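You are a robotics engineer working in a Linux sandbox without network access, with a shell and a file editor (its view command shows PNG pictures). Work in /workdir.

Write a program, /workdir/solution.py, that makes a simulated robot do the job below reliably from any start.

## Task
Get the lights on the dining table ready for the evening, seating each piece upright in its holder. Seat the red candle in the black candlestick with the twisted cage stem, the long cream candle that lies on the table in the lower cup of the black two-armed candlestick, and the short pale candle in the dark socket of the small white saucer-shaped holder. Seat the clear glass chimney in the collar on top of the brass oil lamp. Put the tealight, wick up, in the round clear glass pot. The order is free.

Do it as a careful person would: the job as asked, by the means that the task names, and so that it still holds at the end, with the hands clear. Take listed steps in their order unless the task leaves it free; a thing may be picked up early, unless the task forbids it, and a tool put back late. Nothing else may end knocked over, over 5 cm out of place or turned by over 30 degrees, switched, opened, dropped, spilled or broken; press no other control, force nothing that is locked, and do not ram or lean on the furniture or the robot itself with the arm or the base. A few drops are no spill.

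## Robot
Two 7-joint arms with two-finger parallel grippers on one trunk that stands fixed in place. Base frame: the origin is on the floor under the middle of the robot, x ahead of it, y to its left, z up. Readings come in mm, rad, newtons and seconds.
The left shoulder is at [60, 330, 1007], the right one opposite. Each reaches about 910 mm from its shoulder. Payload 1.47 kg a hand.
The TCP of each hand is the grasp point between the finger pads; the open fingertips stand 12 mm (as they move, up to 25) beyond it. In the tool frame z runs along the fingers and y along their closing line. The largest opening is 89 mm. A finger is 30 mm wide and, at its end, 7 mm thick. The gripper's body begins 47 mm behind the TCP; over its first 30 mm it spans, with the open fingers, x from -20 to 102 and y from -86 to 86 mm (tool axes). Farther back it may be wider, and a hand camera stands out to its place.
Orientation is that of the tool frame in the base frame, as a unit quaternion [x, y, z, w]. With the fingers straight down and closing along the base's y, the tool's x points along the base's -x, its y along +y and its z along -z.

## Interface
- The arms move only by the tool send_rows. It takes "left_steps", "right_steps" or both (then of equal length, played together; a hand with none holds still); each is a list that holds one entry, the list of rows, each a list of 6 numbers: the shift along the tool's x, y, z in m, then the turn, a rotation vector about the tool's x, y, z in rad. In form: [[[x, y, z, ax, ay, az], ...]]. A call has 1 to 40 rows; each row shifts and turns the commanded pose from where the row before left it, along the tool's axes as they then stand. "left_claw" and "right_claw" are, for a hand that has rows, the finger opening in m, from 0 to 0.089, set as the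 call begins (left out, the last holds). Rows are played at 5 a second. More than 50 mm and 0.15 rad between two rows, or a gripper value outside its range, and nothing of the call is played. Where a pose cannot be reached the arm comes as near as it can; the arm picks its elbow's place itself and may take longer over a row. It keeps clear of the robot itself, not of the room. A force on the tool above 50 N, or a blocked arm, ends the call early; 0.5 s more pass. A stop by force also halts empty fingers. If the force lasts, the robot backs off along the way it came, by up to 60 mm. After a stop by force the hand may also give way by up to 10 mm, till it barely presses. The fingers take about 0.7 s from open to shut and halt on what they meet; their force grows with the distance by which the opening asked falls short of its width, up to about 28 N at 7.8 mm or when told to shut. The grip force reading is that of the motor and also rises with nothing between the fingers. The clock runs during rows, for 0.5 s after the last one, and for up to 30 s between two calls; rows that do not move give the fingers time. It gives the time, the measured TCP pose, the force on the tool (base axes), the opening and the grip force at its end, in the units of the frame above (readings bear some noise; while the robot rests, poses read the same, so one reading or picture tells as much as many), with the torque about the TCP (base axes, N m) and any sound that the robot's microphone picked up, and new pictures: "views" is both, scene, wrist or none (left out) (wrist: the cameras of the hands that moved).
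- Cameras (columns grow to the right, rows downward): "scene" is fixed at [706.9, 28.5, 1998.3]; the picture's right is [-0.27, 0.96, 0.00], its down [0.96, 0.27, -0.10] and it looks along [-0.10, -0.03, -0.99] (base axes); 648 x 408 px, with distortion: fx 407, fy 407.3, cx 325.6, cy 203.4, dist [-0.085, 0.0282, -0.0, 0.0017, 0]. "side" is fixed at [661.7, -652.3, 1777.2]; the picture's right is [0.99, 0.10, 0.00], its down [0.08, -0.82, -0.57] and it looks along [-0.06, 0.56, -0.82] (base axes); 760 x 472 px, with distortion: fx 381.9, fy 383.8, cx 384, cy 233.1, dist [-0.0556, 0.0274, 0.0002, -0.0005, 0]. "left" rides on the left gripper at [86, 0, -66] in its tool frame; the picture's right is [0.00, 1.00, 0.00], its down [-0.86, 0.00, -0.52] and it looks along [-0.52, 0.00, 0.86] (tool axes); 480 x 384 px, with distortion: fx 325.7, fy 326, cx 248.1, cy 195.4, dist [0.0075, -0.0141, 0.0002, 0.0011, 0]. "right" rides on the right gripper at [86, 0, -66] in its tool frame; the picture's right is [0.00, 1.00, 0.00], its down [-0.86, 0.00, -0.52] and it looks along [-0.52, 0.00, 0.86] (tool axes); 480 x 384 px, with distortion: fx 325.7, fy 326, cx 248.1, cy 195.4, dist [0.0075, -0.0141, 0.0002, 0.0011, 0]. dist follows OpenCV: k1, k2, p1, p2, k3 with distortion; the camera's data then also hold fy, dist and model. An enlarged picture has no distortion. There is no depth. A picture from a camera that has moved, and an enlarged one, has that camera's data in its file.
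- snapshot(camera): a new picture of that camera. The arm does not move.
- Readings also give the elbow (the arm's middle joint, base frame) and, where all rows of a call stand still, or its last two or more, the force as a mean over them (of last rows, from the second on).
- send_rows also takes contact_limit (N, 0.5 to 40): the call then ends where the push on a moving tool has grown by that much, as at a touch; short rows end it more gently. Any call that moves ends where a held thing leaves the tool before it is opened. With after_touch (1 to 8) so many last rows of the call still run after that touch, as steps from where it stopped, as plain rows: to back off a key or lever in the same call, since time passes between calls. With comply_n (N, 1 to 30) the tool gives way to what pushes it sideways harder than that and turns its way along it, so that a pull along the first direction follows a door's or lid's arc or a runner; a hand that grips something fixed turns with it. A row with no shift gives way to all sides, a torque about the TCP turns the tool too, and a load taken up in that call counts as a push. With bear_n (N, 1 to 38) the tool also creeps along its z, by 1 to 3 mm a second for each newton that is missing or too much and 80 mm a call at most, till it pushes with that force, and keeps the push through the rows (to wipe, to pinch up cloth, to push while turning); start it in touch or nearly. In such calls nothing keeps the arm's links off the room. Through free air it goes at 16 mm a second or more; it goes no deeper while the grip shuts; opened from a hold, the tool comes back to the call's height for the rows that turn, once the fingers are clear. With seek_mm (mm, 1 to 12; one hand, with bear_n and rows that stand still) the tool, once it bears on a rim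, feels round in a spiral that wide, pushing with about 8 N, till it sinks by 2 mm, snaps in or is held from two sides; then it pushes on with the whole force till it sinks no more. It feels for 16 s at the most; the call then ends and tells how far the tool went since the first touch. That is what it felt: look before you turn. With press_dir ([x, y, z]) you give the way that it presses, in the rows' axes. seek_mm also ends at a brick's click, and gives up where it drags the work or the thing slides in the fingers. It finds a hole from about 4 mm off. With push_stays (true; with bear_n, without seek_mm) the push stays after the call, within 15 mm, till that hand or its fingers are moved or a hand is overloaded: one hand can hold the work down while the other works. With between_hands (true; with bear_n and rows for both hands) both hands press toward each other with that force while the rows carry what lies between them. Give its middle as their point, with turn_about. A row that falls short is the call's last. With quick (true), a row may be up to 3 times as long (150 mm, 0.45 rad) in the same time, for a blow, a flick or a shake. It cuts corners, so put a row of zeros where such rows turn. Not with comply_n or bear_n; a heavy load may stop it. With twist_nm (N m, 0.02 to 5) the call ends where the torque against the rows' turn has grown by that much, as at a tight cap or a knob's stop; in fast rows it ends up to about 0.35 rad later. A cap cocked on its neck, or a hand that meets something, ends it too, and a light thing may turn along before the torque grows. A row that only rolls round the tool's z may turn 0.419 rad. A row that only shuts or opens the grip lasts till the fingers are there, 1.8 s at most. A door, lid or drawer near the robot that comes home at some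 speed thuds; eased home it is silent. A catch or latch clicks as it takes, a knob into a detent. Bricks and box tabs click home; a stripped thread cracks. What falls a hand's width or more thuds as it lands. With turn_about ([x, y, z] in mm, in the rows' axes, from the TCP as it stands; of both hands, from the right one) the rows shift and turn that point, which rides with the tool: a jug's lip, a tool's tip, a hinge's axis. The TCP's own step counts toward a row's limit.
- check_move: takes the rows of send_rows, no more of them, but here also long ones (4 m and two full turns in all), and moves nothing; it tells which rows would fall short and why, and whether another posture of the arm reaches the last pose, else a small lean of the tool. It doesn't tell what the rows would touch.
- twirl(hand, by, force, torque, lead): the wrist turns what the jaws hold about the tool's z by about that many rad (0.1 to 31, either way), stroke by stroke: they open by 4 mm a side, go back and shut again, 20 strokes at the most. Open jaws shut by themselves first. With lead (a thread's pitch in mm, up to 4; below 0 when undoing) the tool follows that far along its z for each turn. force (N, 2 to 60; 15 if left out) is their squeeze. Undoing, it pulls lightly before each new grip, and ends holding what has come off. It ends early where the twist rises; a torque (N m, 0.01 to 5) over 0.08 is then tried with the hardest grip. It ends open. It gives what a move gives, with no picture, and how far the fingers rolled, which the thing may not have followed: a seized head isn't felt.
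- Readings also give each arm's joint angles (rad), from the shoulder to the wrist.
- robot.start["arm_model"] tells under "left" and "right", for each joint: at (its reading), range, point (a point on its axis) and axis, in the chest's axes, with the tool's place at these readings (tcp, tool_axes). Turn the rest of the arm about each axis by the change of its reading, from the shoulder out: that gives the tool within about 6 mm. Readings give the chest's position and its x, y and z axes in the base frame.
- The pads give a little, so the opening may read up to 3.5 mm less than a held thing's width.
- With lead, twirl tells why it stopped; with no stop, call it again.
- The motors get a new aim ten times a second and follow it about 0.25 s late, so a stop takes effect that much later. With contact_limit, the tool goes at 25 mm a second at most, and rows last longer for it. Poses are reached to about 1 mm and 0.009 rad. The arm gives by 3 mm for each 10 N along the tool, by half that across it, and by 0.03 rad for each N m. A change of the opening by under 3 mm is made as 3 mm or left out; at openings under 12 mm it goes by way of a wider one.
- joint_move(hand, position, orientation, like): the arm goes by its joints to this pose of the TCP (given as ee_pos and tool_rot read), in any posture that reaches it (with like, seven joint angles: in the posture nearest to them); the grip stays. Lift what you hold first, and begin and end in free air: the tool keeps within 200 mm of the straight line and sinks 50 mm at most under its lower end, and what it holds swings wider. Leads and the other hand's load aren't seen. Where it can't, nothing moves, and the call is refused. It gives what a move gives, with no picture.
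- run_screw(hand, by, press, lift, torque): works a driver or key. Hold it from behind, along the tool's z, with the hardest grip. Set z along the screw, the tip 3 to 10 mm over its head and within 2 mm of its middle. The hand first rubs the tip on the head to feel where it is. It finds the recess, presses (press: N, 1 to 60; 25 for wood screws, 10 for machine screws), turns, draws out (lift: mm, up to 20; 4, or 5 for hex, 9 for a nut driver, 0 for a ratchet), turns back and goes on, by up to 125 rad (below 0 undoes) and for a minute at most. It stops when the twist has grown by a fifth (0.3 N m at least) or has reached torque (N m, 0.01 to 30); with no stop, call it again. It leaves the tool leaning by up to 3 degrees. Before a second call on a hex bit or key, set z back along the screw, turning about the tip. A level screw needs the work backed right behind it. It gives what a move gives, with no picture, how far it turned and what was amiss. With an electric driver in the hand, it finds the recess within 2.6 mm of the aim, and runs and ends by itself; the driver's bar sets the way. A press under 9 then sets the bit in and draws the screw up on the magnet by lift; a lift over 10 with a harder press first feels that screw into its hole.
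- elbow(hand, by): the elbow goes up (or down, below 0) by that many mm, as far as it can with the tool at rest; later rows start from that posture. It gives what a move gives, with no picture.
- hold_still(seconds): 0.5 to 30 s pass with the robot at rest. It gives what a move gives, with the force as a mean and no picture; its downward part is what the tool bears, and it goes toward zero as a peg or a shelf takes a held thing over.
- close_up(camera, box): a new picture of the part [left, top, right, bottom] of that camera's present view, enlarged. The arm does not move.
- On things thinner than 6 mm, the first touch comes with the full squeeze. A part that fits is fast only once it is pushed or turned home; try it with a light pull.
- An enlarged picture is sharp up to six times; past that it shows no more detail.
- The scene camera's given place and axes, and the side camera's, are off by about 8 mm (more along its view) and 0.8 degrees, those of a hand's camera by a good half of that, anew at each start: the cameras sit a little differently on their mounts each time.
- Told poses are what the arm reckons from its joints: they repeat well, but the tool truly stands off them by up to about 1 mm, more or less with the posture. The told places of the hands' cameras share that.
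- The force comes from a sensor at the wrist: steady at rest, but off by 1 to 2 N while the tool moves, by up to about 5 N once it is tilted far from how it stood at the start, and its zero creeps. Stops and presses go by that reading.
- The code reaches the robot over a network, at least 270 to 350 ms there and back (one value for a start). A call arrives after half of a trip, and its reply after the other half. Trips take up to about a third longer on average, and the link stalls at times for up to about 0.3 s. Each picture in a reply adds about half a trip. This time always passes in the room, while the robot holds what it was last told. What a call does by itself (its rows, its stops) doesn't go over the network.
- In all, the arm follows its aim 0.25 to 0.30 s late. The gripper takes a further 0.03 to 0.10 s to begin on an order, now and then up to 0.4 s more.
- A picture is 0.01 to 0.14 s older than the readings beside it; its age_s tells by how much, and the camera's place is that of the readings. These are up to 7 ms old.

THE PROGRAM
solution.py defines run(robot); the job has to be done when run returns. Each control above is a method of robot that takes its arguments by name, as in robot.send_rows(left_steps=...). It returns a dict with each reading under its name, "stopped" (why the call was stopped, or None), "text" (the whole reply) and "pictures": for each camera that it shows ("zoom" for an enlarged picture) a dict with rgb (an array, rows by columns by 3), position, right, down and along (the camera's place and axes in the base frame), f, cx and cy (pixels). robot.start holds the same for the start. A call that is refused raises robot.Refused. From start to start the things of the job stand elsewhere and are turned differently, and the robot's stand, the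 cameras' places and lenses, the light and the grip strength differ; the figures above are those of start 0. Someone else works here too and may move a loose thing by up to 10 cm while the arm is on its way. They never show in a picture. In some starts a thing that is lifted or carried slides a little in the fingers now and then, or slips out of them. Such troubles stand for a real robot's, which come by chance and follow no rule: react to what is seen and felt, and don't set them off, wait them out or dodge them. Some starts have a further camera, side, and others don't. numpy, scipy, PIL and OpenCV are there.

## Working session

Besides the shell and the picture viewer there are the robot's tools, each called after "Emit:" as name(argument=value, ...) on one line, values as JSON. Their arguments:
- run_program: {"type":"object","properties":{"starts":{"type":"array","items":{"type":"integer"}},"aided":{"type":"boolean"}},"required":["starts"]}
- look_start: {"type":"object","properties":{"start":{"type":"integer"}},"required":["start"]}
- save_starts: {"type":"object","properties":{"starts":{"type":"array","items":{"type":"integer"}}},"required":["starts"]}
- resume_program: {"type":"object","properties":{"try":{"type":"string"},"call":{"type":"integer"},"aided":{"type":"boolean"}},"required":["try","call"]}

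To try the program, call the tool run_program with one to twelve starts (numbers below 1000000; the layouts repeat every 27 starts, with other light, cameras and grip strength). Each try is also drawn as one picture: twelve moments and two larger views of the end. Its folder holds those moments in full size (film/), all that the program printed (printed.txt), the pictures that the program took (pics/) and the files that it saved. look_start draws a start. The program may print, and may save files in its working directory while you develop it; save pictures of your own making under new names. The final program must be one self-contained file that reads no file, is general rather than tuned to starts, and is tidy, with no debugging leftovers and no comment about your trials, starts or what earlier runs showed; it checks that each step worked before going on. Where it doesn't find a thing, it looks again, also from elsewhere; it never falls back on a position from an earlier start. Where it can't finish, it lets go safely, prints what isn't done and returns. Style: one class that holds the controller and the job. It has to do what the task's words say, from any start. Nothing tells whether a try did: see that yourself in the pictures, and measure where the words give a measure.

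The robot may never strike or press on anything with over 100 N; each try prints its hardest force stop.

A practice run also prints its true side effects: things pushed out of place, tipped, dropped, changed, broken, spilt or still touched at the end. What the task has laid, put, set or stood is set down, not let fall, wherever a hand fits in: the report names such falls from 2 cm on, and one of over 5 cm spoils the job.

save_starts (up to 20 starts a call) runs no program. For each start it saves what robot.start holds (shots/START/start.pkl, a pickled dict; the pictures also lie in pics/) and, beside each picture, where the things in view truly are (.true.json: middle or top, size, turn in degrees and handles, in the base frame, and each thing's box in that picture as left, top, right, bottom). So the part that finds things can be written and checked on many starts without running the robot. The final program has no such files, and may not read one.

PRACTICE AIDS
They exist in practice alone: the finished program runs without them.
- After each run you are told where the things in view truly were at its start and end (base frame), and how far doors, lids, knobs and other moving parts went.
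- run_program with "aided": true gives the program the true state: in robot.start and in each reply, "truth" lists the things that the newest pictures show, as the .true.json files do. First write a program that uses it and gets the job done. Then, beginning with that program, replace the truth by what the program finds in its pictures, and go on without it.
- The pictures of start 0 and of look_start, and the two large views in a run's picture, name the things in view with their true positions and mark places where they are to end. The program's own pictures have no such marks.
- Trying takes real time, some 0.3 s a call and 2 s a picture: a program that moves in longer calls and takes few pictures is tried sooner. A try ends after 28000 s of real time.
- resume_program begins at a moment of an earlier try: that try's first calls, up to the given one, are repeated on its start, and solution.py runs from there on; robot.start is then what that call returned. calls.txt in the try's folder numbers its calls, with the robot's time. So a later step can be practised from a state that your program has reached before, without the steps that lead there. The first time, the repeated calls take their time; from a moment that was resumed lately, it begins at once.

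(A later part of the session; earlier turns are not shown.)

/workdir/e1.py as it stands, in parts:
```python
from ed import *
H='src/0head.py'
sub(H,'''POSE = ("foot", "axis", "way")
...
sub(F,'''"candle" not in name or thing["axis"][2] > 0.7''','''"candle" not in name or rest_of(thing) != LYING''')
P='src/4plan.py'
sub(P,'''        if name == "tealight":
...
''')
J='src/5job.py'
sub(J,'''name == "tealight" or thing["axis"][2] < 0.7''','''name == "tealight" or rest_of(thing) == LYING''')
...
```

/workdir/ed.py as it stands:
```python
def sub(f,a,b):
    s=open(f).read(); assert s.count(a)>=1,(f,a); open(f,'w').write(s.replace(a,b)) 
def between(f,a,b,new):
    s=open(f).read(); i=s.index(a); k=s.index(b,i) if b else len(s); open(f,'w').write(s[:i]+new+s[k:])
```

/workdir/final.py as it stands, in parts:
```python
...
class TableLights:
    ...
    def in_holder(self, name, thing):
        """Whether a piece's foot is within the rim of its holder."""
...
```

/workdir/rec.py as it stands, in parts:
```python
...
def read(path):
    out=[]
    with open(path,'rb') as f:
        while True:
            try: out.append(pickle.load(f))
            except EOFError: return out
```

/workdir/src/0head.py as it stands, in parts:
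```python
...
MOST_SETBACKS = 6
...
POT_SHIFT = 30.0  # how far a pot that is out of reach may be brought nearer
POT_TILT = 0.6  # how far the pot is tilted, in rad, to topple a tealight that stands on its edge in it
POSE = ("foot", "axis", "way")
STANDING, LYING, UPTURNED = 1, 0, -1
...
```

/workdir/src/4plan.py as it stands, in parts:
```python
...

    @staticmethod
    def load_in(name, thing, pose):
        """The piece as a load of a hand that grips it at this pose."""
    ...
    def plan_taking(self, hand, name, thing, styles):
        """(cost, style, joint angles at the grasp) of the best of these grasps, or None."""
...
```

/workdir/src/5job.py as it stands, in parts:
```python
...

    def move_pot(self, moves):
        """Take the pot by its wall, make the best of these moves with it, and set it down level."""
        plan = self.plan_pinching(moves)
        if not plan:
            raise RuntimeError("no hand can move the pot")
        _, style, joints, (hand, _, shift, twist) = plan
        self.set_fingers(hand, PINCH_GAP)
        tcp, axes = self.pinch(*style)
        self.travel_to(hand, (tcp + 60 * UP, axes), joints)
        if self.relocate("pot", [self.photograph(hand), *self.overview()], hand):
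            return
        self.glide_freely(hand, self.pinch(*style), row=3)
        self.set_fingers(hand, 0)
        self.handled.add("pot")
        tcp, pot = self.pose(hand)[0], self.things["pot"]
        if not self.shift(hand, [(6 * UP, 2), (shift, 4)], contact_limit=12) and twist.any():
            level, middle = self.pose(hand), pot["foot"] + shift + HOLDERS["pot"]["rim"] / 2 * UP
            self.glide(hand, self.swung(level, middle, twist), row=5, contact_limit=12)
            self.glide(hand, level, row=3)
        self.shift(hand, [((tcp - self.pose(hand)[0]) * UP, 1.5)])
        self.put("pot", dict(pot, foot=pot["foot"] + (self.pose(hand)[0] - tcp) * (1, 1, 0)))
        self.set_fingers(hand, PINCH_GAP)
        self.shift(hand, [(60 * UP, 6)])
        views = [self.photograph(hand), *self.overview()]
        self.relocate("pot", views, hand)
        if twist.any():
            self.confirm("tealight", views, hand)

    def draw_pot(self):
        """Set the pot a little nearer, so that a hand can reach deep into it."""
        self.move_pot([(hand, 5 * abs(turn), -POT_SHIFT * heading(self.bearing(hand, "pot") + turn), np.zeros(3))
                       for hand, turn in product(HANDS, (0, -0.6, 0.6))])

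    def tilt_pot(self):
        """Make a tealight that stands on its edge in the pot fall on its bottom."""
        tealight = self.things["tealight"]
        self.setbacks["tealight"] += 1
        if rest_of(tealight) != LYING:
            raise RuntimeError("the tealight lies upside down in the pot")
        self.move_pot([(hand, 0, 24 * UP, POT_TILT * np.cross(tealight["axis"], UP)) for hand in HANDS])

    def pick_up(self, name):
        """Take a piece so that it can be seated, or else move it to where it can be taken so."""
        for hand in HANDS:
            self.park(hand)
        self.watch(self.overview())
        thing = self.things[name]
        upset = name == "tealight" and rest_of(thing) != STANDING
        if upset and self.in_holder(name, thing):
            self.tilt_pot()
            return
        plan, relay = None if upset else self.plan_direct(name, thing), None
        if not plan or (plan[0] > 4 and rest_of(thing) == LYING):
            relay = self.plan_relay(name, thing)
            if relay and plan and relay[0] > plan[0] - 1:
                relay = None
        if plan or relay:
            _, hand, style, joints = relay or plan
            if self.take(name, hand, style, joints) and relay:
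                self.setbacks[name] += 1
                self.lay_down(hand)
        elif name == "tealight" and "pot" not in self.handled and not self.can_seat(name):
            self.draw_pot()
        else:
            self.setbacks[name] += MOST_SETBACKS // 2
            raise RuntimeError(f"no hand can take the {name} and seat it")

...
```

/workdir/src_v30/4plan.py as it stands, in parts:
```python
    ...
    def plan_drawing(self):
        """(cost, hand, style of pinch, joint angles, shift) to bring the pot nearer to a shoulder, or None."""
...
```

```bash
cd /workdir && cat ed.py && cat build.py && cat stub.py && cat dev.py && sed -n 105,128p src_v34/4plan.py && sed -n 150,200p src_v34/5job.py
```

```text
def sub(f,a,b):
    s=open(f).read(); assert s.count(a)>=1,(f,a); open(f,'w').write(s.replace(a,b)) 
def between(f,a,b,new):
    s=open(f).read(); i=s.index(a); k=s.index(b,i) if b else len(s); open(f,'w').write(s[:i]+new+s[k:])
import glob
text=''.join(open(f).read() for f in sorted(glob.glob('/workdir/src/*.py')))
open('/workdir/core.py','w').write(text)
open('/workdir/final.py','w').write(''.join(l for l in text.splitlines(True) if 'self.debug' not in l))
import sys; sys.path.insert(0,'/workdir')
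from dev import run
import sys,time,traceback,pickle
from core import *
from rec import Rec
from off import NAMES
np.set_printoptions(precision=2,suppress=True,linewidth=200)
class Dev(TableLights):
    tru={}; t0=0
    def call(s,control,**kw):
        if not hasattr(s,'sf'): s.sf=open('states.pkl','wb')
        pickle.dump((s.robot.n+1,pickle.dumps({k:getattr(s,k) for k in ('things','held','mounts','bias','table','table_edge','seated','setbacks','doubted','handled')})),s.sf); s.sf.flush()
        r=super().call(control,**kw)
        if r.get('stopped'): s.pr('  stopped',control,r['stopped'][:75])
        if r.get('sound') or 'sound' in r['text'].lower(): s.pr('  SOUND',[l for l in r['text'].split('\n') if 'sound' in l.lower()])
        for t in r.get('truth') or []:
            n=NAMES.get(t['name'],t['name']); p=np.array(t.get('top',t.get('centre',[0,0,0])),float)
            if n=='spare candle': n='red candle' if np.linalg.norm(p-s.mid('red candle'))<np.linalg.norm(p-s.mid('cream candle')) else 'cream candle'
            if n not in CLEAR or (n=='pot' and 'top' not in t): continue
            if n in s.tru and n in s.things and n in s.standing() and s.state['t']>s.t0+.5 and np.linalg.norm(s.tru[n][0]-p)>4: s.pr('  TRUTH moved',n,s.tru[n][0],p,t.get('tilt',0),t.get('yaw',0))
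            s.tru[n]=(p,t.get('tilt',0),t.get('yaw',0))
        return r
    def mid(s,n):
        for h,l in s.held.items():
            if l and l['name']==n: return s.middle(n,s.carried(h))
        if n in s.things: return s.middle(n,s.things[n])
        return s.tru[n][0] if n in s.tru else np.array([0 if n=='red candle' else 1300,0,0])
    def dump(s,tag,views):
        from rp import draw
        T={**s.things,**{l['name']:s.carried(h) for h,l in s.held.items() if l}}
        cv2.imwrite(f'{tag}{s.robot.n:03}.jpg',np.hstack([draw(s,v,T) for v in views]))
    def pr(s,*a): print(f"[{s.robot.n} {s.state['t']:.0f}s]",*a,flush=True,file=s.out)
    out=None
    def step(s,name):
        try: return super().step(name)
        except RuntimeError as e: s.pr('!!',name,e); raise
    def err(s,n):
        if n not in s.tru or n not in s.things: return ''
        return (s.mid(n)+(HOLDERS[n]['seat']*UP if n in HOLDERS else 0)-s.tru[n][0]).round(1),s.tru[n][1]
    def relocate(s,n,views,hand=None):
        r=super().relocate(n,views,hand); s.pr(' relocate',n,r,np.array(s.refine(n,s.things[n],views,hand)[:2]),s.err(n)); return r
    def take(s,name,hand,style,joints):
        s.pr('take',name,hand,np.degrees(style[0]).round(),style[1],np.degrees(style[2]).round(),joints); r=super().take(name,hand,style,joints); s.pr(' took',r,s.gap(hand)); return r
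    def measure(s,hand,views):
        r=super().measure(hand,views); n=s.held[hand]['name']; res,sc,sh,sl,shift=s.debug
        s.pr(' measure',r,np.array([q[0] for q in res]),round(sh,2),sl[:3],shift,'| off',s.carried(hand)['foot']-s.seat_of(n),'err',*s.err(n),s.err(PIECES[n]['holder'])[0]); return r
    def lower(s,hand):
        r=super().lower(hand); s.pr(' lower',round(r,1),s.state[hand+'_contact_force']); return r
    def find_in_holder(s,n,views,hand=None):
        s.debug=None; r=super().find_in_holder(n,views,hand)
        if s.debug and (r or hand): sc,seen,t=s.debug; s.pr(' in_holder',n,bool(r),round(sc,2),round(seen,1),t['foot']-s.seat_of(n),t['axis'][:2],s.tru.get(n))
        return r
    def lay_down(s,hand): s.pr('lay down',hand); super().lay_down(hand)
    def look_around(s,w):
        super().look_around(w); s.t0=s.t0 or s.state['t']; s.pr('looked',round(s.table,1),s.table_edge,'missing',s.doubted)
    def plan_direct(s,*a):
        r=super().plan_direct(*a); s.pr('direct',a[0],r and (round(r[0],2),r[1])); return r
    def plan_relay(s,*a):
        r=super().plan_relay(*a); s.pr('relay',r and (round(r[0],2),r[1])); return r
def run(robot):
    Dev.tru={}; Dev.out=open('dev.txt','w'); Dev(Rec(robot)).run()

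class Flip(Dev):
    """Turns the tealight upside down, forgets it, and then does the tealight's part of the job."""
    blind=False
    def relocate(s,n,views,hand=None): return False if s.blind else super().relocate(n,views,hand)
    def watch(s,views):
        if not s.blind: super().watch(views)
    def release(s,hand,thing):
        s.pr(' release at',s.middle('tealight',s.carried(hand)),s.carried(hand)['axis'],s.tru.get('tealight')); super().release(hand,thing); s.pr(' released',s.middle('tealight',thing),s.tru.get('tealight'))
    def run(s):
        s.look_around(CLEAR); s.blind=True
        t=s.things['tealight']; s.things['tealight']=dict(t,foot=t['foot']+15*UP,axis=-UP)
        for _ in range(2): s.attempt(s.step,'tealight')
        s.blind=False; s.things.pop('tealight'); s.doubted.add('tealight'); s.pr('---- flipped',s.tru['tealight'])
        for _ in range(8):
            if 'tealight' not in s.seated: s.attempt(s.step,'tealight')
        s.let_go(); print(s.seated,s.tru['tealight'])
class Tea(Dev):
    """Only the tealight's part of the job."""
    def shift(s,hand,legs,*a,**k):
        r=super().shift(hand,legs,*a,**k)
        if 'pot' in s.handled and not s.held[hand] and 'tealight' not in s.handled: s.pr('   shift',s.gap(hand),s.state[hand+'_contact_force'],s.tru.get('pot'))
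        return r
    def release(s,hand,thing):
        s.pr(' release, true',s.tru.get('tealight')); super().release(hand,thing)
    def run(s):
        s.look_around(CLEAR)
        for _ in range(12):
            if 'tealight' not in s.seated: s.attempt(s.step,'tealight')
        s.let_go(); print(s.seated)
class Pinch(Dev):
    def pinch(self, angle, side, lean, ahead=5, deep=18):
        way, outward = heading(angle), heading(angle + side * np.pi / 2)
        wall = unit(UP + 0.135 * outward)
        axes = tool_frame(np.cos(lean) * way - np.sin(lean) * wall, wall)
        corner = self.things["pot"]["foot"] + HOLDERS["pot"]["rim"] * UP + 57.5 * outward - deep * wall + ahead * way
        return corner - axes @ [-15, 0, fingertip(0)], axes
    def run(s):
        s.look_around(CLEAR); h='right'; s.set_fingers(h,PINCH_GAP); rng=np.random.default_rng(int(s.tru['pot'][0][1])%100)
        for lean,deep,ahead in [(30,18,5),(30,18,12),(30,18,18),(30,12,5),(30,12,12),(40,14,0),(40,14,6),(40,14,12)]:
          for side in (1,-1,1):
            p0,_,y0=s.tru['pot']; s.things['pot']['foot'][:2]=p0[:2]
            st=(s.bearing(h,'pot')+side*rng.uniform(0,.5),side,np.radians(lean),ahead,deep); tcp,axes=s.pinch(*st)
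            j,c=s.postures(h,[(tcp,axes)],REST,gap=26,load=None,skip='pot',touch='pot')
            if not np.isfinite(c[0]): s.pr('no',st); continue
            try:
                s.travel_to(h,(tcp+60*UP,axes),j[0]); s.glide_freely(h,(tcp,axes),row=5); s.photograph('scene'); s.set_fingers(h,0); s.photograph('scene')
                p1,tl,y1=s.tru['pot']; way=heading(st[0]); out=heading(st[0]+side*np.pi/2)
                s.pr(f"lean {lean} deep {deep} ahead {ahead} side {side:2} facet {(np.degrees(st[0])+side*90-y0)%90:3.0f} -> along {(p1-p0)@way:5.1f} out {(p1-p0)@out:5.1f} up {(p1-p0)[2]} yaw {side*((y1-y0+180)%360-180):4.0f} tilt {tl} gap {s.gap(h)}")
                s.set_fingers(h,PINCH_GAP); s.shift(h,[(60*UP,12)]); s.photograph('scene')
            except RuntimeError as e: s.pr(e); s.shift(h,[(60*UP,12)])
class Halt(Exception): pass
class First(Dev):
    """Stops at the first trouble."""
    def find(s,n,views,around=None,hand=None):
        r=super().find(n,views,around,hand)
        if around is None: s.pr('  find',n,round(r[0],2),r[1] and r[1]['foot'])
        return r
    def survey(s,shift):
        if s.things: raise Halt()
        return super().survey(shift)
    def attempt(s,*a):
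        if not super().attempt(*a): raise Halt()
        return True
    def run(s):
        with suppress(Halt): super().run()
class Topple(Dev):
    """Takes the chimney, lets it topple on the table, forgets it and then seats it."""
    def run(s):
        s.look_around(CLEAR); n='chimney'
        for _ in range(4):
            if not any(s.held.values()): s.attempt(s.step,n)
        h=next(h for h,l in s.held.items() if l); load=s.held[h]
        s.park(OTHER[h])
        fake=dict(load); import core
        src=open('/workdir/core.py').read(); a=src.index('    def plan_rest('); b=src.index('    def plan_relay(')
        import textwrap; ns=dict(vars(core)); exec(textwrap.dedent(src[a:b]).replace('lying = "candle" in name or','lying = True or').replace('cost + 1.5 * again','cost + s_rand(len(cost))'),ns)
        rng=np.random.default_rng(int(abs(s.things['lamp']['foot'][1]))); ns['s_rand']=lambda k: rng.uniform(0,6,k)
        s.plan_rest=lambda *a: ns['plan_rest'](s,*a)
        s.lay_down(h); del s.plan_rest
        s.things.pop(n); s.doubted.add(n); s.park(h); s.photograph('scene'); s.pr('---- toppled',s.tru[n])
        for _ in range(10):
            if n not in s.seated: s.attempt(s.step,n)
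        s.let_go(); print(s.seated,s.tru[n])
class Drop(Dev):
    """Lets the tealight fall on the table again and again."""
    def plan(s): return eval(open('/workdir/drops.txt').read())
    def trial(s,h,lean,along,xo,H,how,rng):
        p,tl,y0=s.tru['tealight']; b=s.bearing(h,'tealight')+rng.uniform(-.3,.3); way=heading(b); side=heading(b+np.pi/2); L=np.radians(lean)
        axes=tool_frame(np.cos(L)*way-np.sin(L)*UP,UP+way); e=rng.normal(0,.8,2)
        mid=np.array([p[0],p[1],s.table+7.5])+e[0]*way+e[1]*side
        tcp=mid+(along-7.5)*UP-axes@[xo,0,fingertip(37)]
        s.set_fingers(h,54)
        if s.far:
            j,c=s.postures(h,[(tcp+40*UP,axes)],REST,gap=54,load=None,skip='tealight',touch='tealight'); s.travel_to(h,(tcp+40*UP,axes),j[0]); s.far=False
        else: s.glide(h,(tcp+25*UP,axes),row=15)
        s.glide(h,(tcp,axes),row=8); s.set_fingers(h,0); g=s.gap(h)
        if g<30: s.pr('missed'); s.shift(h,[(40*UP,12)]); return
        back=(s.home-mid)*(1,1,0); back*=min(1,30/np.linalg.norm(back))
        s.shift(h,[((H-2)*UP+back,10)]); s.shift(h,[(2*UP,1)])
        p1,t1,y1=s.tru['tealight']
        Z=[0.0]*6
        if how[0]=='w': s.set_fingers(h,g+how[1])
        elif how[0]=='a':
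            for x in how[1:]: s.set_fingers(h,x)
            how=(*how,'fell' if s.tru['tealight'][0][2]<p1[2]-3 else 'held')
        elif how[0]=='twirl': s.call('twirl',hand=h,by=0.1,force=how[1])
        elif how[0]=='rest': s.call('hold_still',seconds=1.0); s.set_fingers(h,g+how[1])
        elif how[0]=='two': s.set_fingers(h,g-how[2]); s.set_fingers(h,g+how[1])
        s.set_fingers(h,54)
        p2,t2,y2=s.tru['tealight']; d=p2-p1
        s.pr(f"DROP {lean} {along} {xo} {H} {'_'.join(map(str,how))} | gap {g} h {p1[2]-767:.0f} tilt0 {t1} ahead {d@way:.1f} side {d@side:.1f} yaw {(y2-y1+180)%360-180:.0f} tilt {t2}")
    def run(s):
        s.look_around(CLEAR); h='right'; s.home=s.tru['tealight'][0].copy(); rng=np.random.default_rng(int(abs(s.home[1]))); s.far=True
        s.photograph('scene')
        for args in s.plan():
            if s.tru['tealight'][1]>10:
                s.shift(h,[(80*UP,12)]); s.things.pop('tealight'); s.doubted.add('tealight'); s.handled.add('tealight')
                for _ in range(7):
                    s.attempt(s.step,'tealight')
                    if s.tru['tealight'][1]<10 and not any(s.held.values()): break
                else: return
                s.park('left'); s.photograph('scene'); s.far=True
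            s.things['tealight']['foot'][:2]=s.tru['tealight'][0][:2]
            keep=s.things.pop('tealight'); s.things['tealight']=keep; s.t0=1e9
            s.trial(h,*args,rng)
        s.shift(h,[(80*UP,12)])
class Toss(Drop):
    """Seats the long pieces, then lets the tealight fall on the table again and again and rights it by the real code."""
    def survey(s,shift):
        V=super().survey(shift)
        if 'tealight' in s.handled:
            pickle.dump(dict(views=[{**{k:x for k,x in v.items() if k!='log'},'rgb':v['rgb'].round().astype(np.uint8)} for v in V],tru=dict(s.tru),
                state={k:getattr(s,k) for k in ('things','held','mounts','bias','table','table_edge','seated','setbacks','doubted','handled')}),open(f'surv{s.robot.n:04}.pkl','wb'))
        return V
    def find(s,n,views,around=None,hand=None):
        r=super().find(n,views,around,hand)
        if around is None and n in s.handled: s.pr('  find',n,round(r[0],2),r[1] and (s.middle(n,r[1]),r[1]['axis']),s.tru[n])
        return r
    def run(s):
        s.robot._f=open('/dev/null','wb')
        s.look_around(CLEAR); n='tealight'
        for name in list(PIECES)[:4] if s.first else ():
            for _ in range(12):
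                if name not in s.seated: s.attempt(s.step,name)
        h='right'; rng=np.random.default_rng(int(abs(s.tru[n][0][1]))); s.far=True; s.park('left'); s.park(h); s.photograph('scene'); s.handled.add(n)
        for args in s.plan():
            if s.tru[n][1]>10:
                s.shift(h,[(80*UP,12)]); s.things.pop(n); s.doubted.add(n); s.setbacks[n]=0
                while s.setbacks[n]<MOST_SETBACKS:
                    if not s.attempt(s.step,n): s.setbacks[n]+=1
                    if s.tru[n][1]<10 and not any(s.held.values()): break
                else: s.pr('RECOVERY FAILED',s.tru[n]); return
                s.pr('RECOVERED',s.setbacks[n]); s.park('left'); s.photograph('scene'); s.far=True
            s.things[n]=dict(foot=np.array([*s.tru[n][0][:2],s.table]),axis=UP,way=UP); s.t0=1e9
            for _ in range(100):
                s.home=np.array([rng.uniform(s.table_edge+70,760),rng.uniform(-490,-330),767])
                if s.distance_to(s.standing(n),np.linspace(s.home,s.tru[n][0],8)[:-1]+20*UP).min()>75: break
            else: s.home=s.tru[n][0]+[-1,0,0]
            try: s.trial(h,*args,rng)
            except RuntimeError as e: s.pr('trial',e); return
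        s.shift(h,[(80*UP,12)])
class Toss2(Toss): first=False
Toss.first=True
class InPot(Toss):
    """Resumed just after the tealight has been let go in the pot."""
    def __init__(s,robot):
        st=pickle.load(open('/workdir/shots/177/start.pkl','rb')); robot.start={**st,**{k:v for k,v in robot.start.items() if k!='pictures'}}; super().__init__(robot)
    def run(s):
        n='tealight'; W=[s.photograph('right'),*s.overview()]; s.shift('right',[(150*UP,15)]); s.shift('right',[(np.array([-250.,-50,60]),25)])
        V=s.calibrate(s.survey(SURVEY_SHIFTS[0])); s.table_edge=s.find_table_edge(V); W=[s.corrected(v,s.mounts[v['camera']]) for v in W]
        for h in HOLDERS: s.put(h,s.find(h,V)[1])
        s.pr(s.things['pot'],s.tru)
        for U,h in ((W,'right'),(V,None)): s.find_in_holder(n,U,h); s.pr(s.debug)
        pickle.dump(dict(views=[{**{k:x for k,x in v.items() if k!='log'},'rgb':v['rgb'].round().astype(np.uint8)} for v in W+V],tru=dict(s.tru),
                state={k:getattr(s,k) for k in ('things','held','mounts','bias','table','table_edge','seated','setbacks','doubted','handled')}),open('inpot.pkl','wb'))
class Tilt(InPot):
    def glide(s,hand,pose,*a,**k):
        r=super().glide(hand,pose,*a,**k); s.pr('   glide',s.gap(hand),s.state[hand+'_contact_force'],s.tru.get('pot'),s.tru.get('tealight')); return r
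    def plan_pinching(s,m):
        r=super().plan_pinching(m); s.pr('pinch',r); return r
    def run(s):
        n='tealight'; D=pickle.load(open('/workdir/runs/040_start177/inpot.pkl','rb'))
        for k,v in D['state'].items(): setattr(s,k,v)
        s.seated=set(PIECES)-{n}; s.doubted=set(); s.handled=set(PIECES)|{'pot'}
        for p in s.seated: s.things[p]=dict(foot=s.seat_of(p),axis=UP,way=UP)
        s.things[n]=dict(foot=s.seat_of(n),axis=UP,way=UP)
        s.attempt(s.confirm,n,[s.photograph('right'),*s.overview()],'right'); s.pr(s.things.get(n),s.doubted,s.tru[n])
        while n not in s.seated and s.setbacks[n]<MOST_SETBACKS:
            if not s.attempt(s.step,n): s.setbacks[n]+=1
        s.let_go(); print(s.seated,s.tru[n])
class Tea40(Tea):
    def grasp_styles(s,n,t): return super().grasp_styles(n,t)[-1:]
def run(robot):
    Dev.tru={}; Dev.out=open('dev.txt','w'); globals()[open('/workdir/mode.txt').read().strip()](Rec(robot)).run()
        rim = self.things["pot"]["foot"] + HOLDERS["pot"]["rim"] * UP + 57.5 * outward
        return rim + 18 * (way / np.tan(2 * lean) - wall) - axes @ [-15, 0, fingertip(0)], axes

    def plan_drawing(self):
        """(cost, hand, style of pinch, joint angles, shift) to bring the pot nearer to a shoulder, or None."""
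        room, plans = dict(gap=PINCH_GAP, load=None, skip="pot", touch="pot"), []
        for hand, turn in product(HANDS, (0, -0.6, 0.6)):
            shift = -POT_SHIFT * heading(self.bearing(hand, "pot") + turn)
            track = self.things["pot"]["foot"] + shift + np.linspace(0, HOLDERS["pot"]["rim"], 4)[:, None] * UP
            if self.distance_to(self.standing("pot"), track).min() < 64:
                continue
            styles = [(self.bearing(hand, "pot") + side * swing, side, lean)
                      for side, swing, lean in product((1, -1), (0, 0.25, 0.5), np.radians([30, 40, 50]))]
            poses = [self.pinch(*style) for style in styles]
            joints, cost = self.postures(hand, poses, REST, **room)
            for style, (tcp, axes), near, price in zip(styles, poses, joints, cost):
                if np.isfinite(price) and all(self.line_is_free(hand, near, (tcp, axes), (tcp + way, axes), **room)
                                              for way in (60 * UP, shift, shift + 60 * UP)):
                    plans.append((price + 5 * abs(turn), hand, style, near, shift))
        return min(plans, key=lambda plan: plan[0], default=None)

    def plan_taking(self, hand, name, thing, styles):
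        """(cost, style, joint angles at the grasp) of the best of these grasps, or None."""
        poses = [self.grasp(name, thing, style) for style in styles]
        room = np.where(np.isfinite(cost), self.clearance(hand, joints), -np.inf)
        self.glide(hand, ends[0 if self.held[hand] else room.argmax()], row=5, contact_limit=8)

    def draw_pot(self):
        """Take the pot by its wall and set it down a little nearer, so that a hand can reach deep into it."""
        plan = self.plan_drawing()
        if not plan:
            raise RuntimeError("the pot cannot be brought nearer")
        _, hand, style, joints, shift = plan
        self.set_fingers(hand, PINCH_GAP)
        tcp, axes = self.pinch(*style)
        self.travel_to(hand, (tcp + 60 * UP, axes), joints)
        if self.relocate("pot", [self.photograph(hand), *self.overview()], hand):
            return
        self.glide_freely(hand, self.pinch(*style), row=3)
        self.set_fingers(hand, 0)
        self.handled.add("pot")
        tcp, pot = self.pose(hand)[0], self.things["pot"]
        self.shift(hand, [(6 * UP, 2), (shift, 4)], contact_limit=12)
        self.shift(hand, [((tcp - self.pose(hand)[0]) * UP, 1.5)])
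        self.put("pot", dict(pot, foot=pot["foot"] + (self.pose(hand)[0] - tcp) * (1, 1, 0)))
        self.set_fingers(hand, PINCH_GAP)
        self.shift(hand, [(60 * UP, 6)])
        self.relocate("pot", [self.photograph(hand), *self.overview()], hand)

    def pick_up(self, name):
        """Take a piece so that it can be seated, or else move it to where it can be taken so."""
        for hand in HANDS:
            self.park(hand)
        self.watch(self.overview())
        thing = self.things[name]
        upset = name == "tealight" and rest_of(thing) != STANDING
        plan, relay = None if upset else self.plan_direct(name, thing), None
        if not plan or (plan[0] > 4 and rest_of(thing) == LYING):
            relay = self.plan_relay(name, thing)
            if relay and plan and relay[0] > plan[0] - 1:
                relay = None
        if plan or relay:
            _, hand, style, joints = relay or plan
            if self.take(name, hand, style, joints) and relay:
                self.setbacks[name] += 1
                self.lay_down(hand)
        elif name == "tealight" and "pot" not in self.handled and not self.can_seat(name):
            self.draw_pot()
        else:
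            self.setbacks[name] += MOST_SETBACKS // 2
            raise RuntimeError(f"no hand can take the {name} and seat it")

    def step(self, name):
        """Bring one piece a step nearer to its seat."""
        wanted = {name, PIECES[name]["holder"]}
```

```bash
cd /workdir && cp -r src src_tilt && python3 - <<'E'
from ed import *
o=open('src_v34/4plan.py').read()
between('src/4plan.py','    @staticmethod\n    def swung','    def plan_taking(',o[o.index('    def plan_drawing('):o.index('    def plan_taking(')])
o=open('src_v34/5job.py').read()
between('src/5job.py','    def move_pot(','    def pick_up(',o[o.index('    def draw_pot('):o.index('    def pick_up(')])
sub('src/5job.py','''        if upset and self.in_holder(name, thing):
            self.tilt_pot()
            return
''','''        if upset and self.in_holder(name, thing):
            self.setbacks[name] = MOST_SETBACKS
            raise RuntimeError("the tealight has tipped over in the pot, where the fingers do not reach it")
''')
sub('src/0head.py','POT_TILT = 0.6  # how far the pot is tilted, in rad, to topple a tealight that stands on its edge in it\n','')
E
python3 build.py && awk 'length>120' final.py; grep -n "tilt\|swung\|pinching" final.py; python3 -m pyflakes final.py 2>&1 | head; wc -l final.py; echo Tea > mode.txt; cp stub.py solution.py
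```

```text
90:# The slides of a long piece in the fingers that are looked for: down its axis, across it, and swung.
python3.13: No module named pyflakes
1745 final.py
```

Emit:
run_program(starts=[177,150,3,7], aided=true)

```text
start 177: the program ran to its end; ended at 168 s after 80 calls; force stops 0; side effects: none; picture: runs/043_start177/film.png
truly, at the start (base frame, mm): spare candle middle [580.0, -120.0, 770.0], turned 180.0 degrees; twisted candlestick socket top [860.0, 200.0, 995.0], turned 180.0 degrees; spare candle middle [660.0, -200.0, 770.0], turned 180.0 degrees; twin candlestick low socket top [834.0, 18.0, 1006.0], turned 180.0 degrees; candle middle [590.0, 245.0, 770.0], turned 180.0 degrees; chamberstick socket top [710.0, 140.0, 772.0], turned 120.0 degrees; lamp chimney middle [588.0, 71.0, 845.0], turned -171.0 degrees; lamp gallery top [740.0, -100.0, 900.0], turned 180.0 degrees; tealight middle [646.0, -440.0, 767.0], turned 7.0 degrees; glass pot top [947.0, -209.0, 768.0], turned -5.0 degrees
truly, at the end (base frame, mm): spare candle middle [580.0, -120.0, 770.0], turned 180.0 degrees; twisted candlestick socket top [860.0, 200.0, 995.0], turned 180.0 degrees; spare candle middle [660.0, -200.0, 770.0], turned 180.0 degrees; twin candlestick low socket top [834.0, 18.0, 1006.0], turned 180.0 degrees; candle middle [590.0, 245.0, 770.0], turned 180.0 degrees; chamberstick socket top [710.0, 140.0, 772.0], turned 120.0 degrees; lamp chimney middle [588.0, 71.0, 845.0], turned -171.0 degrees; lamp gallery top [740.0, -100.0, 900.0], turned 180.0 degrees; tealight middle [921.0, -213.0, 775.0], turned 20.0 degrees; glass pot top [911.0, -214.0, 768.0], turned -10.0 degrees
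truly, parts that move: lamp wick wheel turns from 0 (shut) to 90 (open) degrees: 0 at the start, 0 to 0 on the way, 0 at the end
{'tealight'}

start 150: the program ran to its end; ended at 171 s after 81 calls; force stops 0; side effects: none; picture: runs/043_start150/film.png
truly, at the start (base frame, mm): spare candle middle [580.0, -120.0, 770.0], turned -180.0 degrees; twisted candlestick socket top [860.0, 200.0, 995.0], turned -180.0 degrees; spare candle middle [660.0, -200.0, 770.0], turned -180.0 degrees; twin candlestick low socket top [834.0, 18.0, 1006.0], turned 180.0 degrees; candle middle [590.0, 245.0, 770.0], turned -180.0 degrees; chamberstick socket top [710.0, 140.0, 772.0], turned 120.0 degrees; lamp chimney middle [588.0, 71.0, 845.0], turned -171.0 degrees; lamp gallery top [740.0, -100.0, 900.0], turned 180.0 degrees; tealight middle [646.0, -440.0, 767.0], turned 7.0 degrees; glass pot top [947.0, -209.0, 768.0], turned -4.0 degrees
truly, at the end (base frame, mm): spare candle middle [580.0, -120.0, 770.0], turned -180.0 degrees; twisted candlestick socket top [860.0, 200.0, 995.0], turned -180.0 degrees; spare candle middle [660.0, -200.0, 770.0], turned -180.0 degrees; twin candlestick low socket top [834.0, 18.0, 1006.0], turned 180.0 degrees; candle middle [590.0, 245.0, 770.0], turned -180.0 degrees; chamberstick socket top [710.0, 140.0, 772.0], turned 120.0 degrees; lamp chimney middle [588.0, 71.0, 845.0], turned -171.0 degrees; lamp gallery top [740.0, -100.0, 900.0], turned 180.0 degrees; tealight middle [922.0, -210.0, 775.0], turned 28.0 degrees; glass pot top [913.0, -212.0, 768.0], turned -7.0 degrees
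truly, parts that move: lamp wick wheel turns from 0 (shut) to 90 (open) degrees: 0 at the start, 0 to 0 on the way, 0 at the end
{'tealight'}

start 3: the program ran to its end; ended at 131 s after 61 calls; force stops 0; side effects: none; picture: runs/043_start3/film.png
truly, at the start (base frame, mm): spare candle middle [630.0, 30.0, 770.0], turned 180.0 degrees; twisted candlestick socket top [910.0, 350.0, 995.0], turned 180.0 degrees; spare candle middle [710.0, -50.0, 770.0], turned 180.0 degrees; twin candlestick low socket top [884.0, 167.0, 1006.0], turned 180.0 degrees; candle middle [640.0, 395.0, 770.0], turned 180.0 degrees; chamberstick socket top [760.0, 290.0, 772.0], turned 120.0 degrees; lamp chimney middle [722.0, 174.0, 845.0], turned 99.0 degrees; lamp gallery top [790.0, 50.0, 900.0], turned 180.0 degrees; tealight middle [857.0, -319.0, 767.0], turned -141.0 degrees; glass pot top [860.0, -210.0, 768.0], turned 179.0 degrees
truly, at the end (base frame, mm): spare candle middle [630.0, 30.0, 770.0], turned 180.0 degrees; twisted candlestick socket top [910.0, 350.0, 995.0], turned 180.0 degrees; spare candle middle [710.0, -50.0, 770.0], turned 180.0 degrees; twin candlestick low socket top [884.0, 167.0, 1006.0], turned 180.0 degrees; candle middle [640.0, 395.0, 770.0], turned 180.0 degrees; chamberstick socket top [760.0, 290.0, 772.0], turned 120.0 degrees; lamp chimney middle [722.0, 174.0, 845.0], turned 99.0 degrees; lamp gallery top [790.0, 50.0, 900.0], turned 180.0 degrees; tealight middle [873.0, -213.0, 775.0], turned -158.0 degrees; glass pot top [860.0, -210.0, 768.0], turned 180.0 degrees
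truly, parts that move: lamp wick wheel turns from 0 (shut) to 90 (open) degrees: 0 at the start, 0 to 0 on the way, 0 at the end
{'tealight'}

start 7: the program ran to its end; ended at 131 s after 61 calls; force stops 0; side effects: none; picture: runs/043_start7/film.png
truly, at the start (base frame, mm): spare candle middle [580.0, -20.0, 770.0], turned 180.0 degrees; twisted candlestick socket top [860.0, 300.0, 995.0], turned 180.0 degrees; spare candle middle [660.0, -100.0, 770.0], turned 180.0 degrees; twin candlestick low socket top [834.0, 118.0, 1006.0], turned 180.0 degrees; candle middle [590.0, 345.0, 770.0], turned 180.0 degrees; chamberstick socket top [710.0, 240.0, 772.0], turned 120.0 degrees; lamp chimney middle [740.0, 109.0, 845.0], turned -112.0 degrees; lamp gallery top [740.0, 0.0, 900.0], turned 180.0 degrees; tealight middle [788.0, -402.0, 767.0], turned 122.0 degrees; glass pot top [895.0, -338.0, 768.0], turned 95.0 degrees
truly, at the end (base frame, mm): spare candle middle [580.0, -20.0, 770.0], turned 180.0 degrees; twisted candlestick socket top [860.0, 300.0, 995.0], turned 180.0 degrees; spare candle middle [660.0, -100.0, 770.0], turned 180.0 degrees; twin candlestick low socket top [834.0, 118.0, 1006.0], turned 180.0 degrees; candle middle [590.0, 345.0, 770.0], turned 180.0 degrees; chamberstick socket top [710.0, 240.0, 772.0], turned 120.0 degrees; lamp chimney middle [740.0, 109.0, 845.0], turned -112.0 degrees; lamp gallery top [740.0, 0.0, 900.0], turned 180.0 degrees; tealight middle [902.0, -337.0, 775.0], turned 125.0 degrees; glass pot top [894.0, -339.0, 768.0], turned 95.0 degrees
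truly, parts that move: lamp wick wheel turns from 0 (shut) to 90 (open) degrees: 0 at the start, 0 to 0 on the way, 0 at the end
{'tealight'}
```

```bash
cd /workdir && for s in 177 150 3 7; do echo == $s; cat runs/043_start$s/dev.txt; done
```

```text
== 177
[30 49s] looked 760.0 516.0 missing set()
[32 49s] direct tealight None
[32 49s] direct tealight None
[32 49s] relay None
[38 93s]  relocate pot False [0.74 1.17] (array([-0.6, -0. , -0. ]), 0)
[40 101s]   TRUTH moved pot [ 947. -209.  768.] [ 941. -211.  769.] 0 -10.0
[41 104s]   TRUTH moved pot [ 941. -211.  769.] [ 911. -214.  774.] 0 -10.0
[41 104s]    shift 8.7 [-0.2, -0.1, -2.5] (array([ 911., -214.,  774.]), 0, -10.0)
[42 106s]   TRUTH moved pot [ 911. -214.  774.] [ 911. -214.  768.] 0 -10.0
[42 106s]    shift 8.7 [0.3, -0.4, -1.3] (array([ 911., -214.,  768.]), 0, -10.0)
[44 110s]    shift 25.5 [0.5, -0.6, 0.2] (array([ 911., -214.,  768.]), 0, -11.0)
[47 110s]  relocate pot False [0.65 1.33] (array([-0. ,  0.5, -0. ]), 0)
[50 116s] direct tealight (np.float64(4.27), 'right')
[50 116s] take tealight right 44.0 7 -15.0 [-0.13  0.58  0.01  2.33  0.2  -0.58 -0.07]
[56 124s]  relocate tealight False [0.99 1.94] (array([-0.2, -0.8,  0.5]), 0)
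[57 128s]    shift 53.5 [0.2, -0.3, 0.6] (array([ 911., -214.,  768.]), 0, -11.0)
[58 128s]  relocate tealight False [1. 1.] (array([-0.7, -0.8,  0.5]), 0)
[59 131s]    shift 53.5 [0.4, -0.3, 0.5] (array([ 911., -214.,  768.]), 0, -11.0)
[60 133s]    shift 53.5 [0.2, -0.1, 0.7] (array([ 911., -214.,  768.]), 0, -11.0)
[62 137s]  took True 36.4
[67 140s]  relocate pot False [0.67 2.3 ] (array([-0. ,  0.9, -0. ]), 0)
[69 146s]  relocate pot False [0.6  0.38] (array([-0.9,  0.8, -0. ]), 0)
[71 153s]   stopped send_rows stopped in row 23 (right hand): the force on the tool changed by as much as
[71 153s]  lower 34.8 [0.7, 0.2, 1.0]
[72 154s]  release, true (array([ 921., -213.,  813.]), 1, 25.0)
[74 158s]   TRUTH moved tealight [ 921. -213.  813.] [ 921. -213.  775.] 0 20.0
== 150
[30 50s] looked 760.2 518.0 missing set()
[32 50s] direct tealight None
[32 50s] direct tealight None
[32 50s] relay None
[38 94s]  relocate pot False [0.68 0.62] (array([ 2. , -1.2,  0.2]), 0)
[40 102s]   TRUTH moved pot [ 947. -209.  768.] [ 943. -208.  768.] 0 -7.0
[41 105s]   TRUTH moved pot [ 943. -208.  768.] [ 913. -212.  774.] 0 -7.0
[41 105s]    shift 10.8 [0.0, 0.7, -2.2] (array([ 913., -212.,  774.]), 0, -7.0)
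[42 106s]   TRUTH moved pot [ 913. -212.  774.] [ 913. -212.  769.] 0 -7.0
[42 106s]    shift 10.8 [0.0, 0.2, -2.2] (array([ 913., -212.,  769.]), 0, -7.0)
[44 111s]    shift 26.4 [0.2, 0.1, 0.4] (array([ 913., -211.,  768.]), 0, -7.0)
[47 111s]  relocate pot False [0.69 0.67] (array([ 1.9, -1.8,  0.2]), 0)
[50 116s] direct tealight (np.float64(4.51), 'right')
[50 116s] take tealight right 44.0 7 -15.0 [-0.13  0.58  0.01  2.33  0.19 -0.57 -0.07]
[56 125s]  relocate tealight False [0.98 1.53] (array([ 0.6, -1.5,  0.7]), 0)
[57 130s]    shift 54.3 [-0.1, 0.2, 0.3] (array([ 913., -211.,  768.]), 0, -7.0)
[58 130s]  relocate tealight False [1. 1.] (array([ 1.8, -2.5,  0.7]), 0)
[59 132s]    shift 54.3 [0.2, 0.1, 0.6] (array([ 913., -211.,  768.]), 0, -7.0)
[60 135s]    shift 54.3 [0.2, 0.0, 0.3] (array([ 913., -211.,  768.]), 0, -7.0)
[62 139s]  took True 36.3
[67 142s]  relocate pot False [0.78 1.5 ] (array([ 2.3, -1.7,  0.2]), 0)
[69 148s]  relocate pot False [0.65 0.39] (array([ 1.2, -1. ,  0.2]), 0)
[71 155s]   stopped send_rows stopped in row 21 (right hand): the force on the tool changed by as much as
[71 155s]  lower 36.8 [0.2, -0.2, 1.3]
[72 156s]  release, true (array([ 922., -210.,  814.]), 1, 29.0)
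[74 160s]   TRUTH moved tealight [ 922. -210.  814.] [ 922. -210.  775.] 0 28.0
== 3
[30 50s] looked 758.3 566.0 missing set()
[32 50s] direct tealight (np.float64(3.89), 'right')
[32 50s] take tealight right 52.0 5 45.0 [-0.21  1.17  0.24  0.94  0.49  0.69 -1.27]
[37 89s]  relocate tealight False [1.   2.12] (array([-0.8, -0.5, -1.2]), 0)
[39 93s]  relocate tealight False [0.97 1.  ] (array([-1.5, -0.3, -1.2]), 0)
[43 102s]  took True 36.4
[48 105s]  relocate pot False [0.72 2.26] (array([-0.9,  0.5, -1.7]), 0)
[50 110s]  relocate pot False [0.74 0.39] (array([-1.1,  0.2, -1.7]), 0)
[52 118s]   stopped send_rows stopped in row 23 (right hand): the force on the tool changed by as much as
[52 118s]  lower 33.9 [0.1, 0.5, 0.4]
[53 119s]  release, true (array([ 869., -205.,  811.]), 0, -153.0)
[55 122s]   TRUTH moved tealight [ 869. -205.  811.] [ 873. -213.  775.] 0 -158.0
== 7
[30 50s] looked 758.9 516.0 missing set()
[32 50s] direct tealight (np.float64(2.97), 'right')
[32 50s] take tealight right 52.0 5 0.0 [-0.18  0.82  0.11  1.68  0.23 -0.02 -0.36]
[37 88s]  relocate tealight False [0.96 1.53] (array([ 0. , -1.5, -0.6]), 0)
[39 92s]  relocate tealight False [1. 1.] (array([ 1.8, -2. , -0.6]), 0)
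[43 101s]  took True 35.8
[48 104s]  relocate pot False [0.66 1.3 ] (array([ 1.5, -1.6, -1.1]), 0)
[50 109s]  relocate pot False [0.44 0.39] (array([ 1.4, -1. , -1.1]), 0)
[52 116s]   stopped send_rows stopped in row 23 (right hand): the force on the tool changed by as much as
[52 116s]  lower 33.1 [0.3, 0.9, 0.8]
[53 118s]  release, true (array([ 905., -339.,  811.]), 0, 122.0)
[55 121s]   TRUTH moved tealight [ 905. -338.  811.] [ 903. -337.  775.] 0 124.0
```

View /workdir/runs/043_start177/film.png

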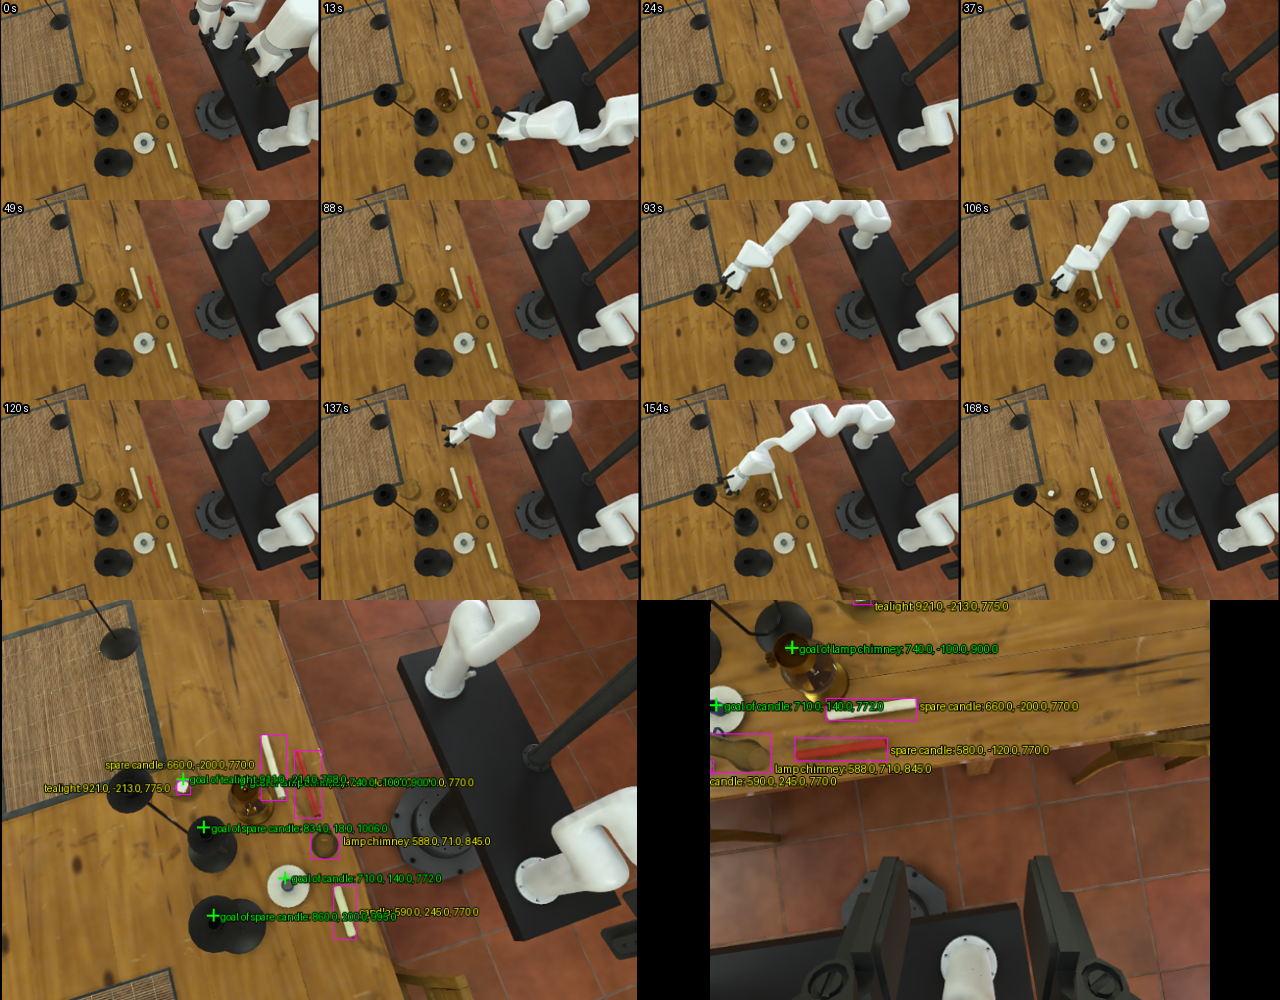

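```bash
cd /workdir && python3 build.py && cp final.py solution.py && cp final.py solution_v44.py && rm -rf src_v44 && cp -r src src_v44 && python3 -c "import ast;ast.parse(open('solution.py').read())" && grep -n "debug\|open(\|pickle\|truth" solution.py; df -h /workdir | tail -1
```

```text
/dev/vda        252G  3.2G   78G   4% /
```

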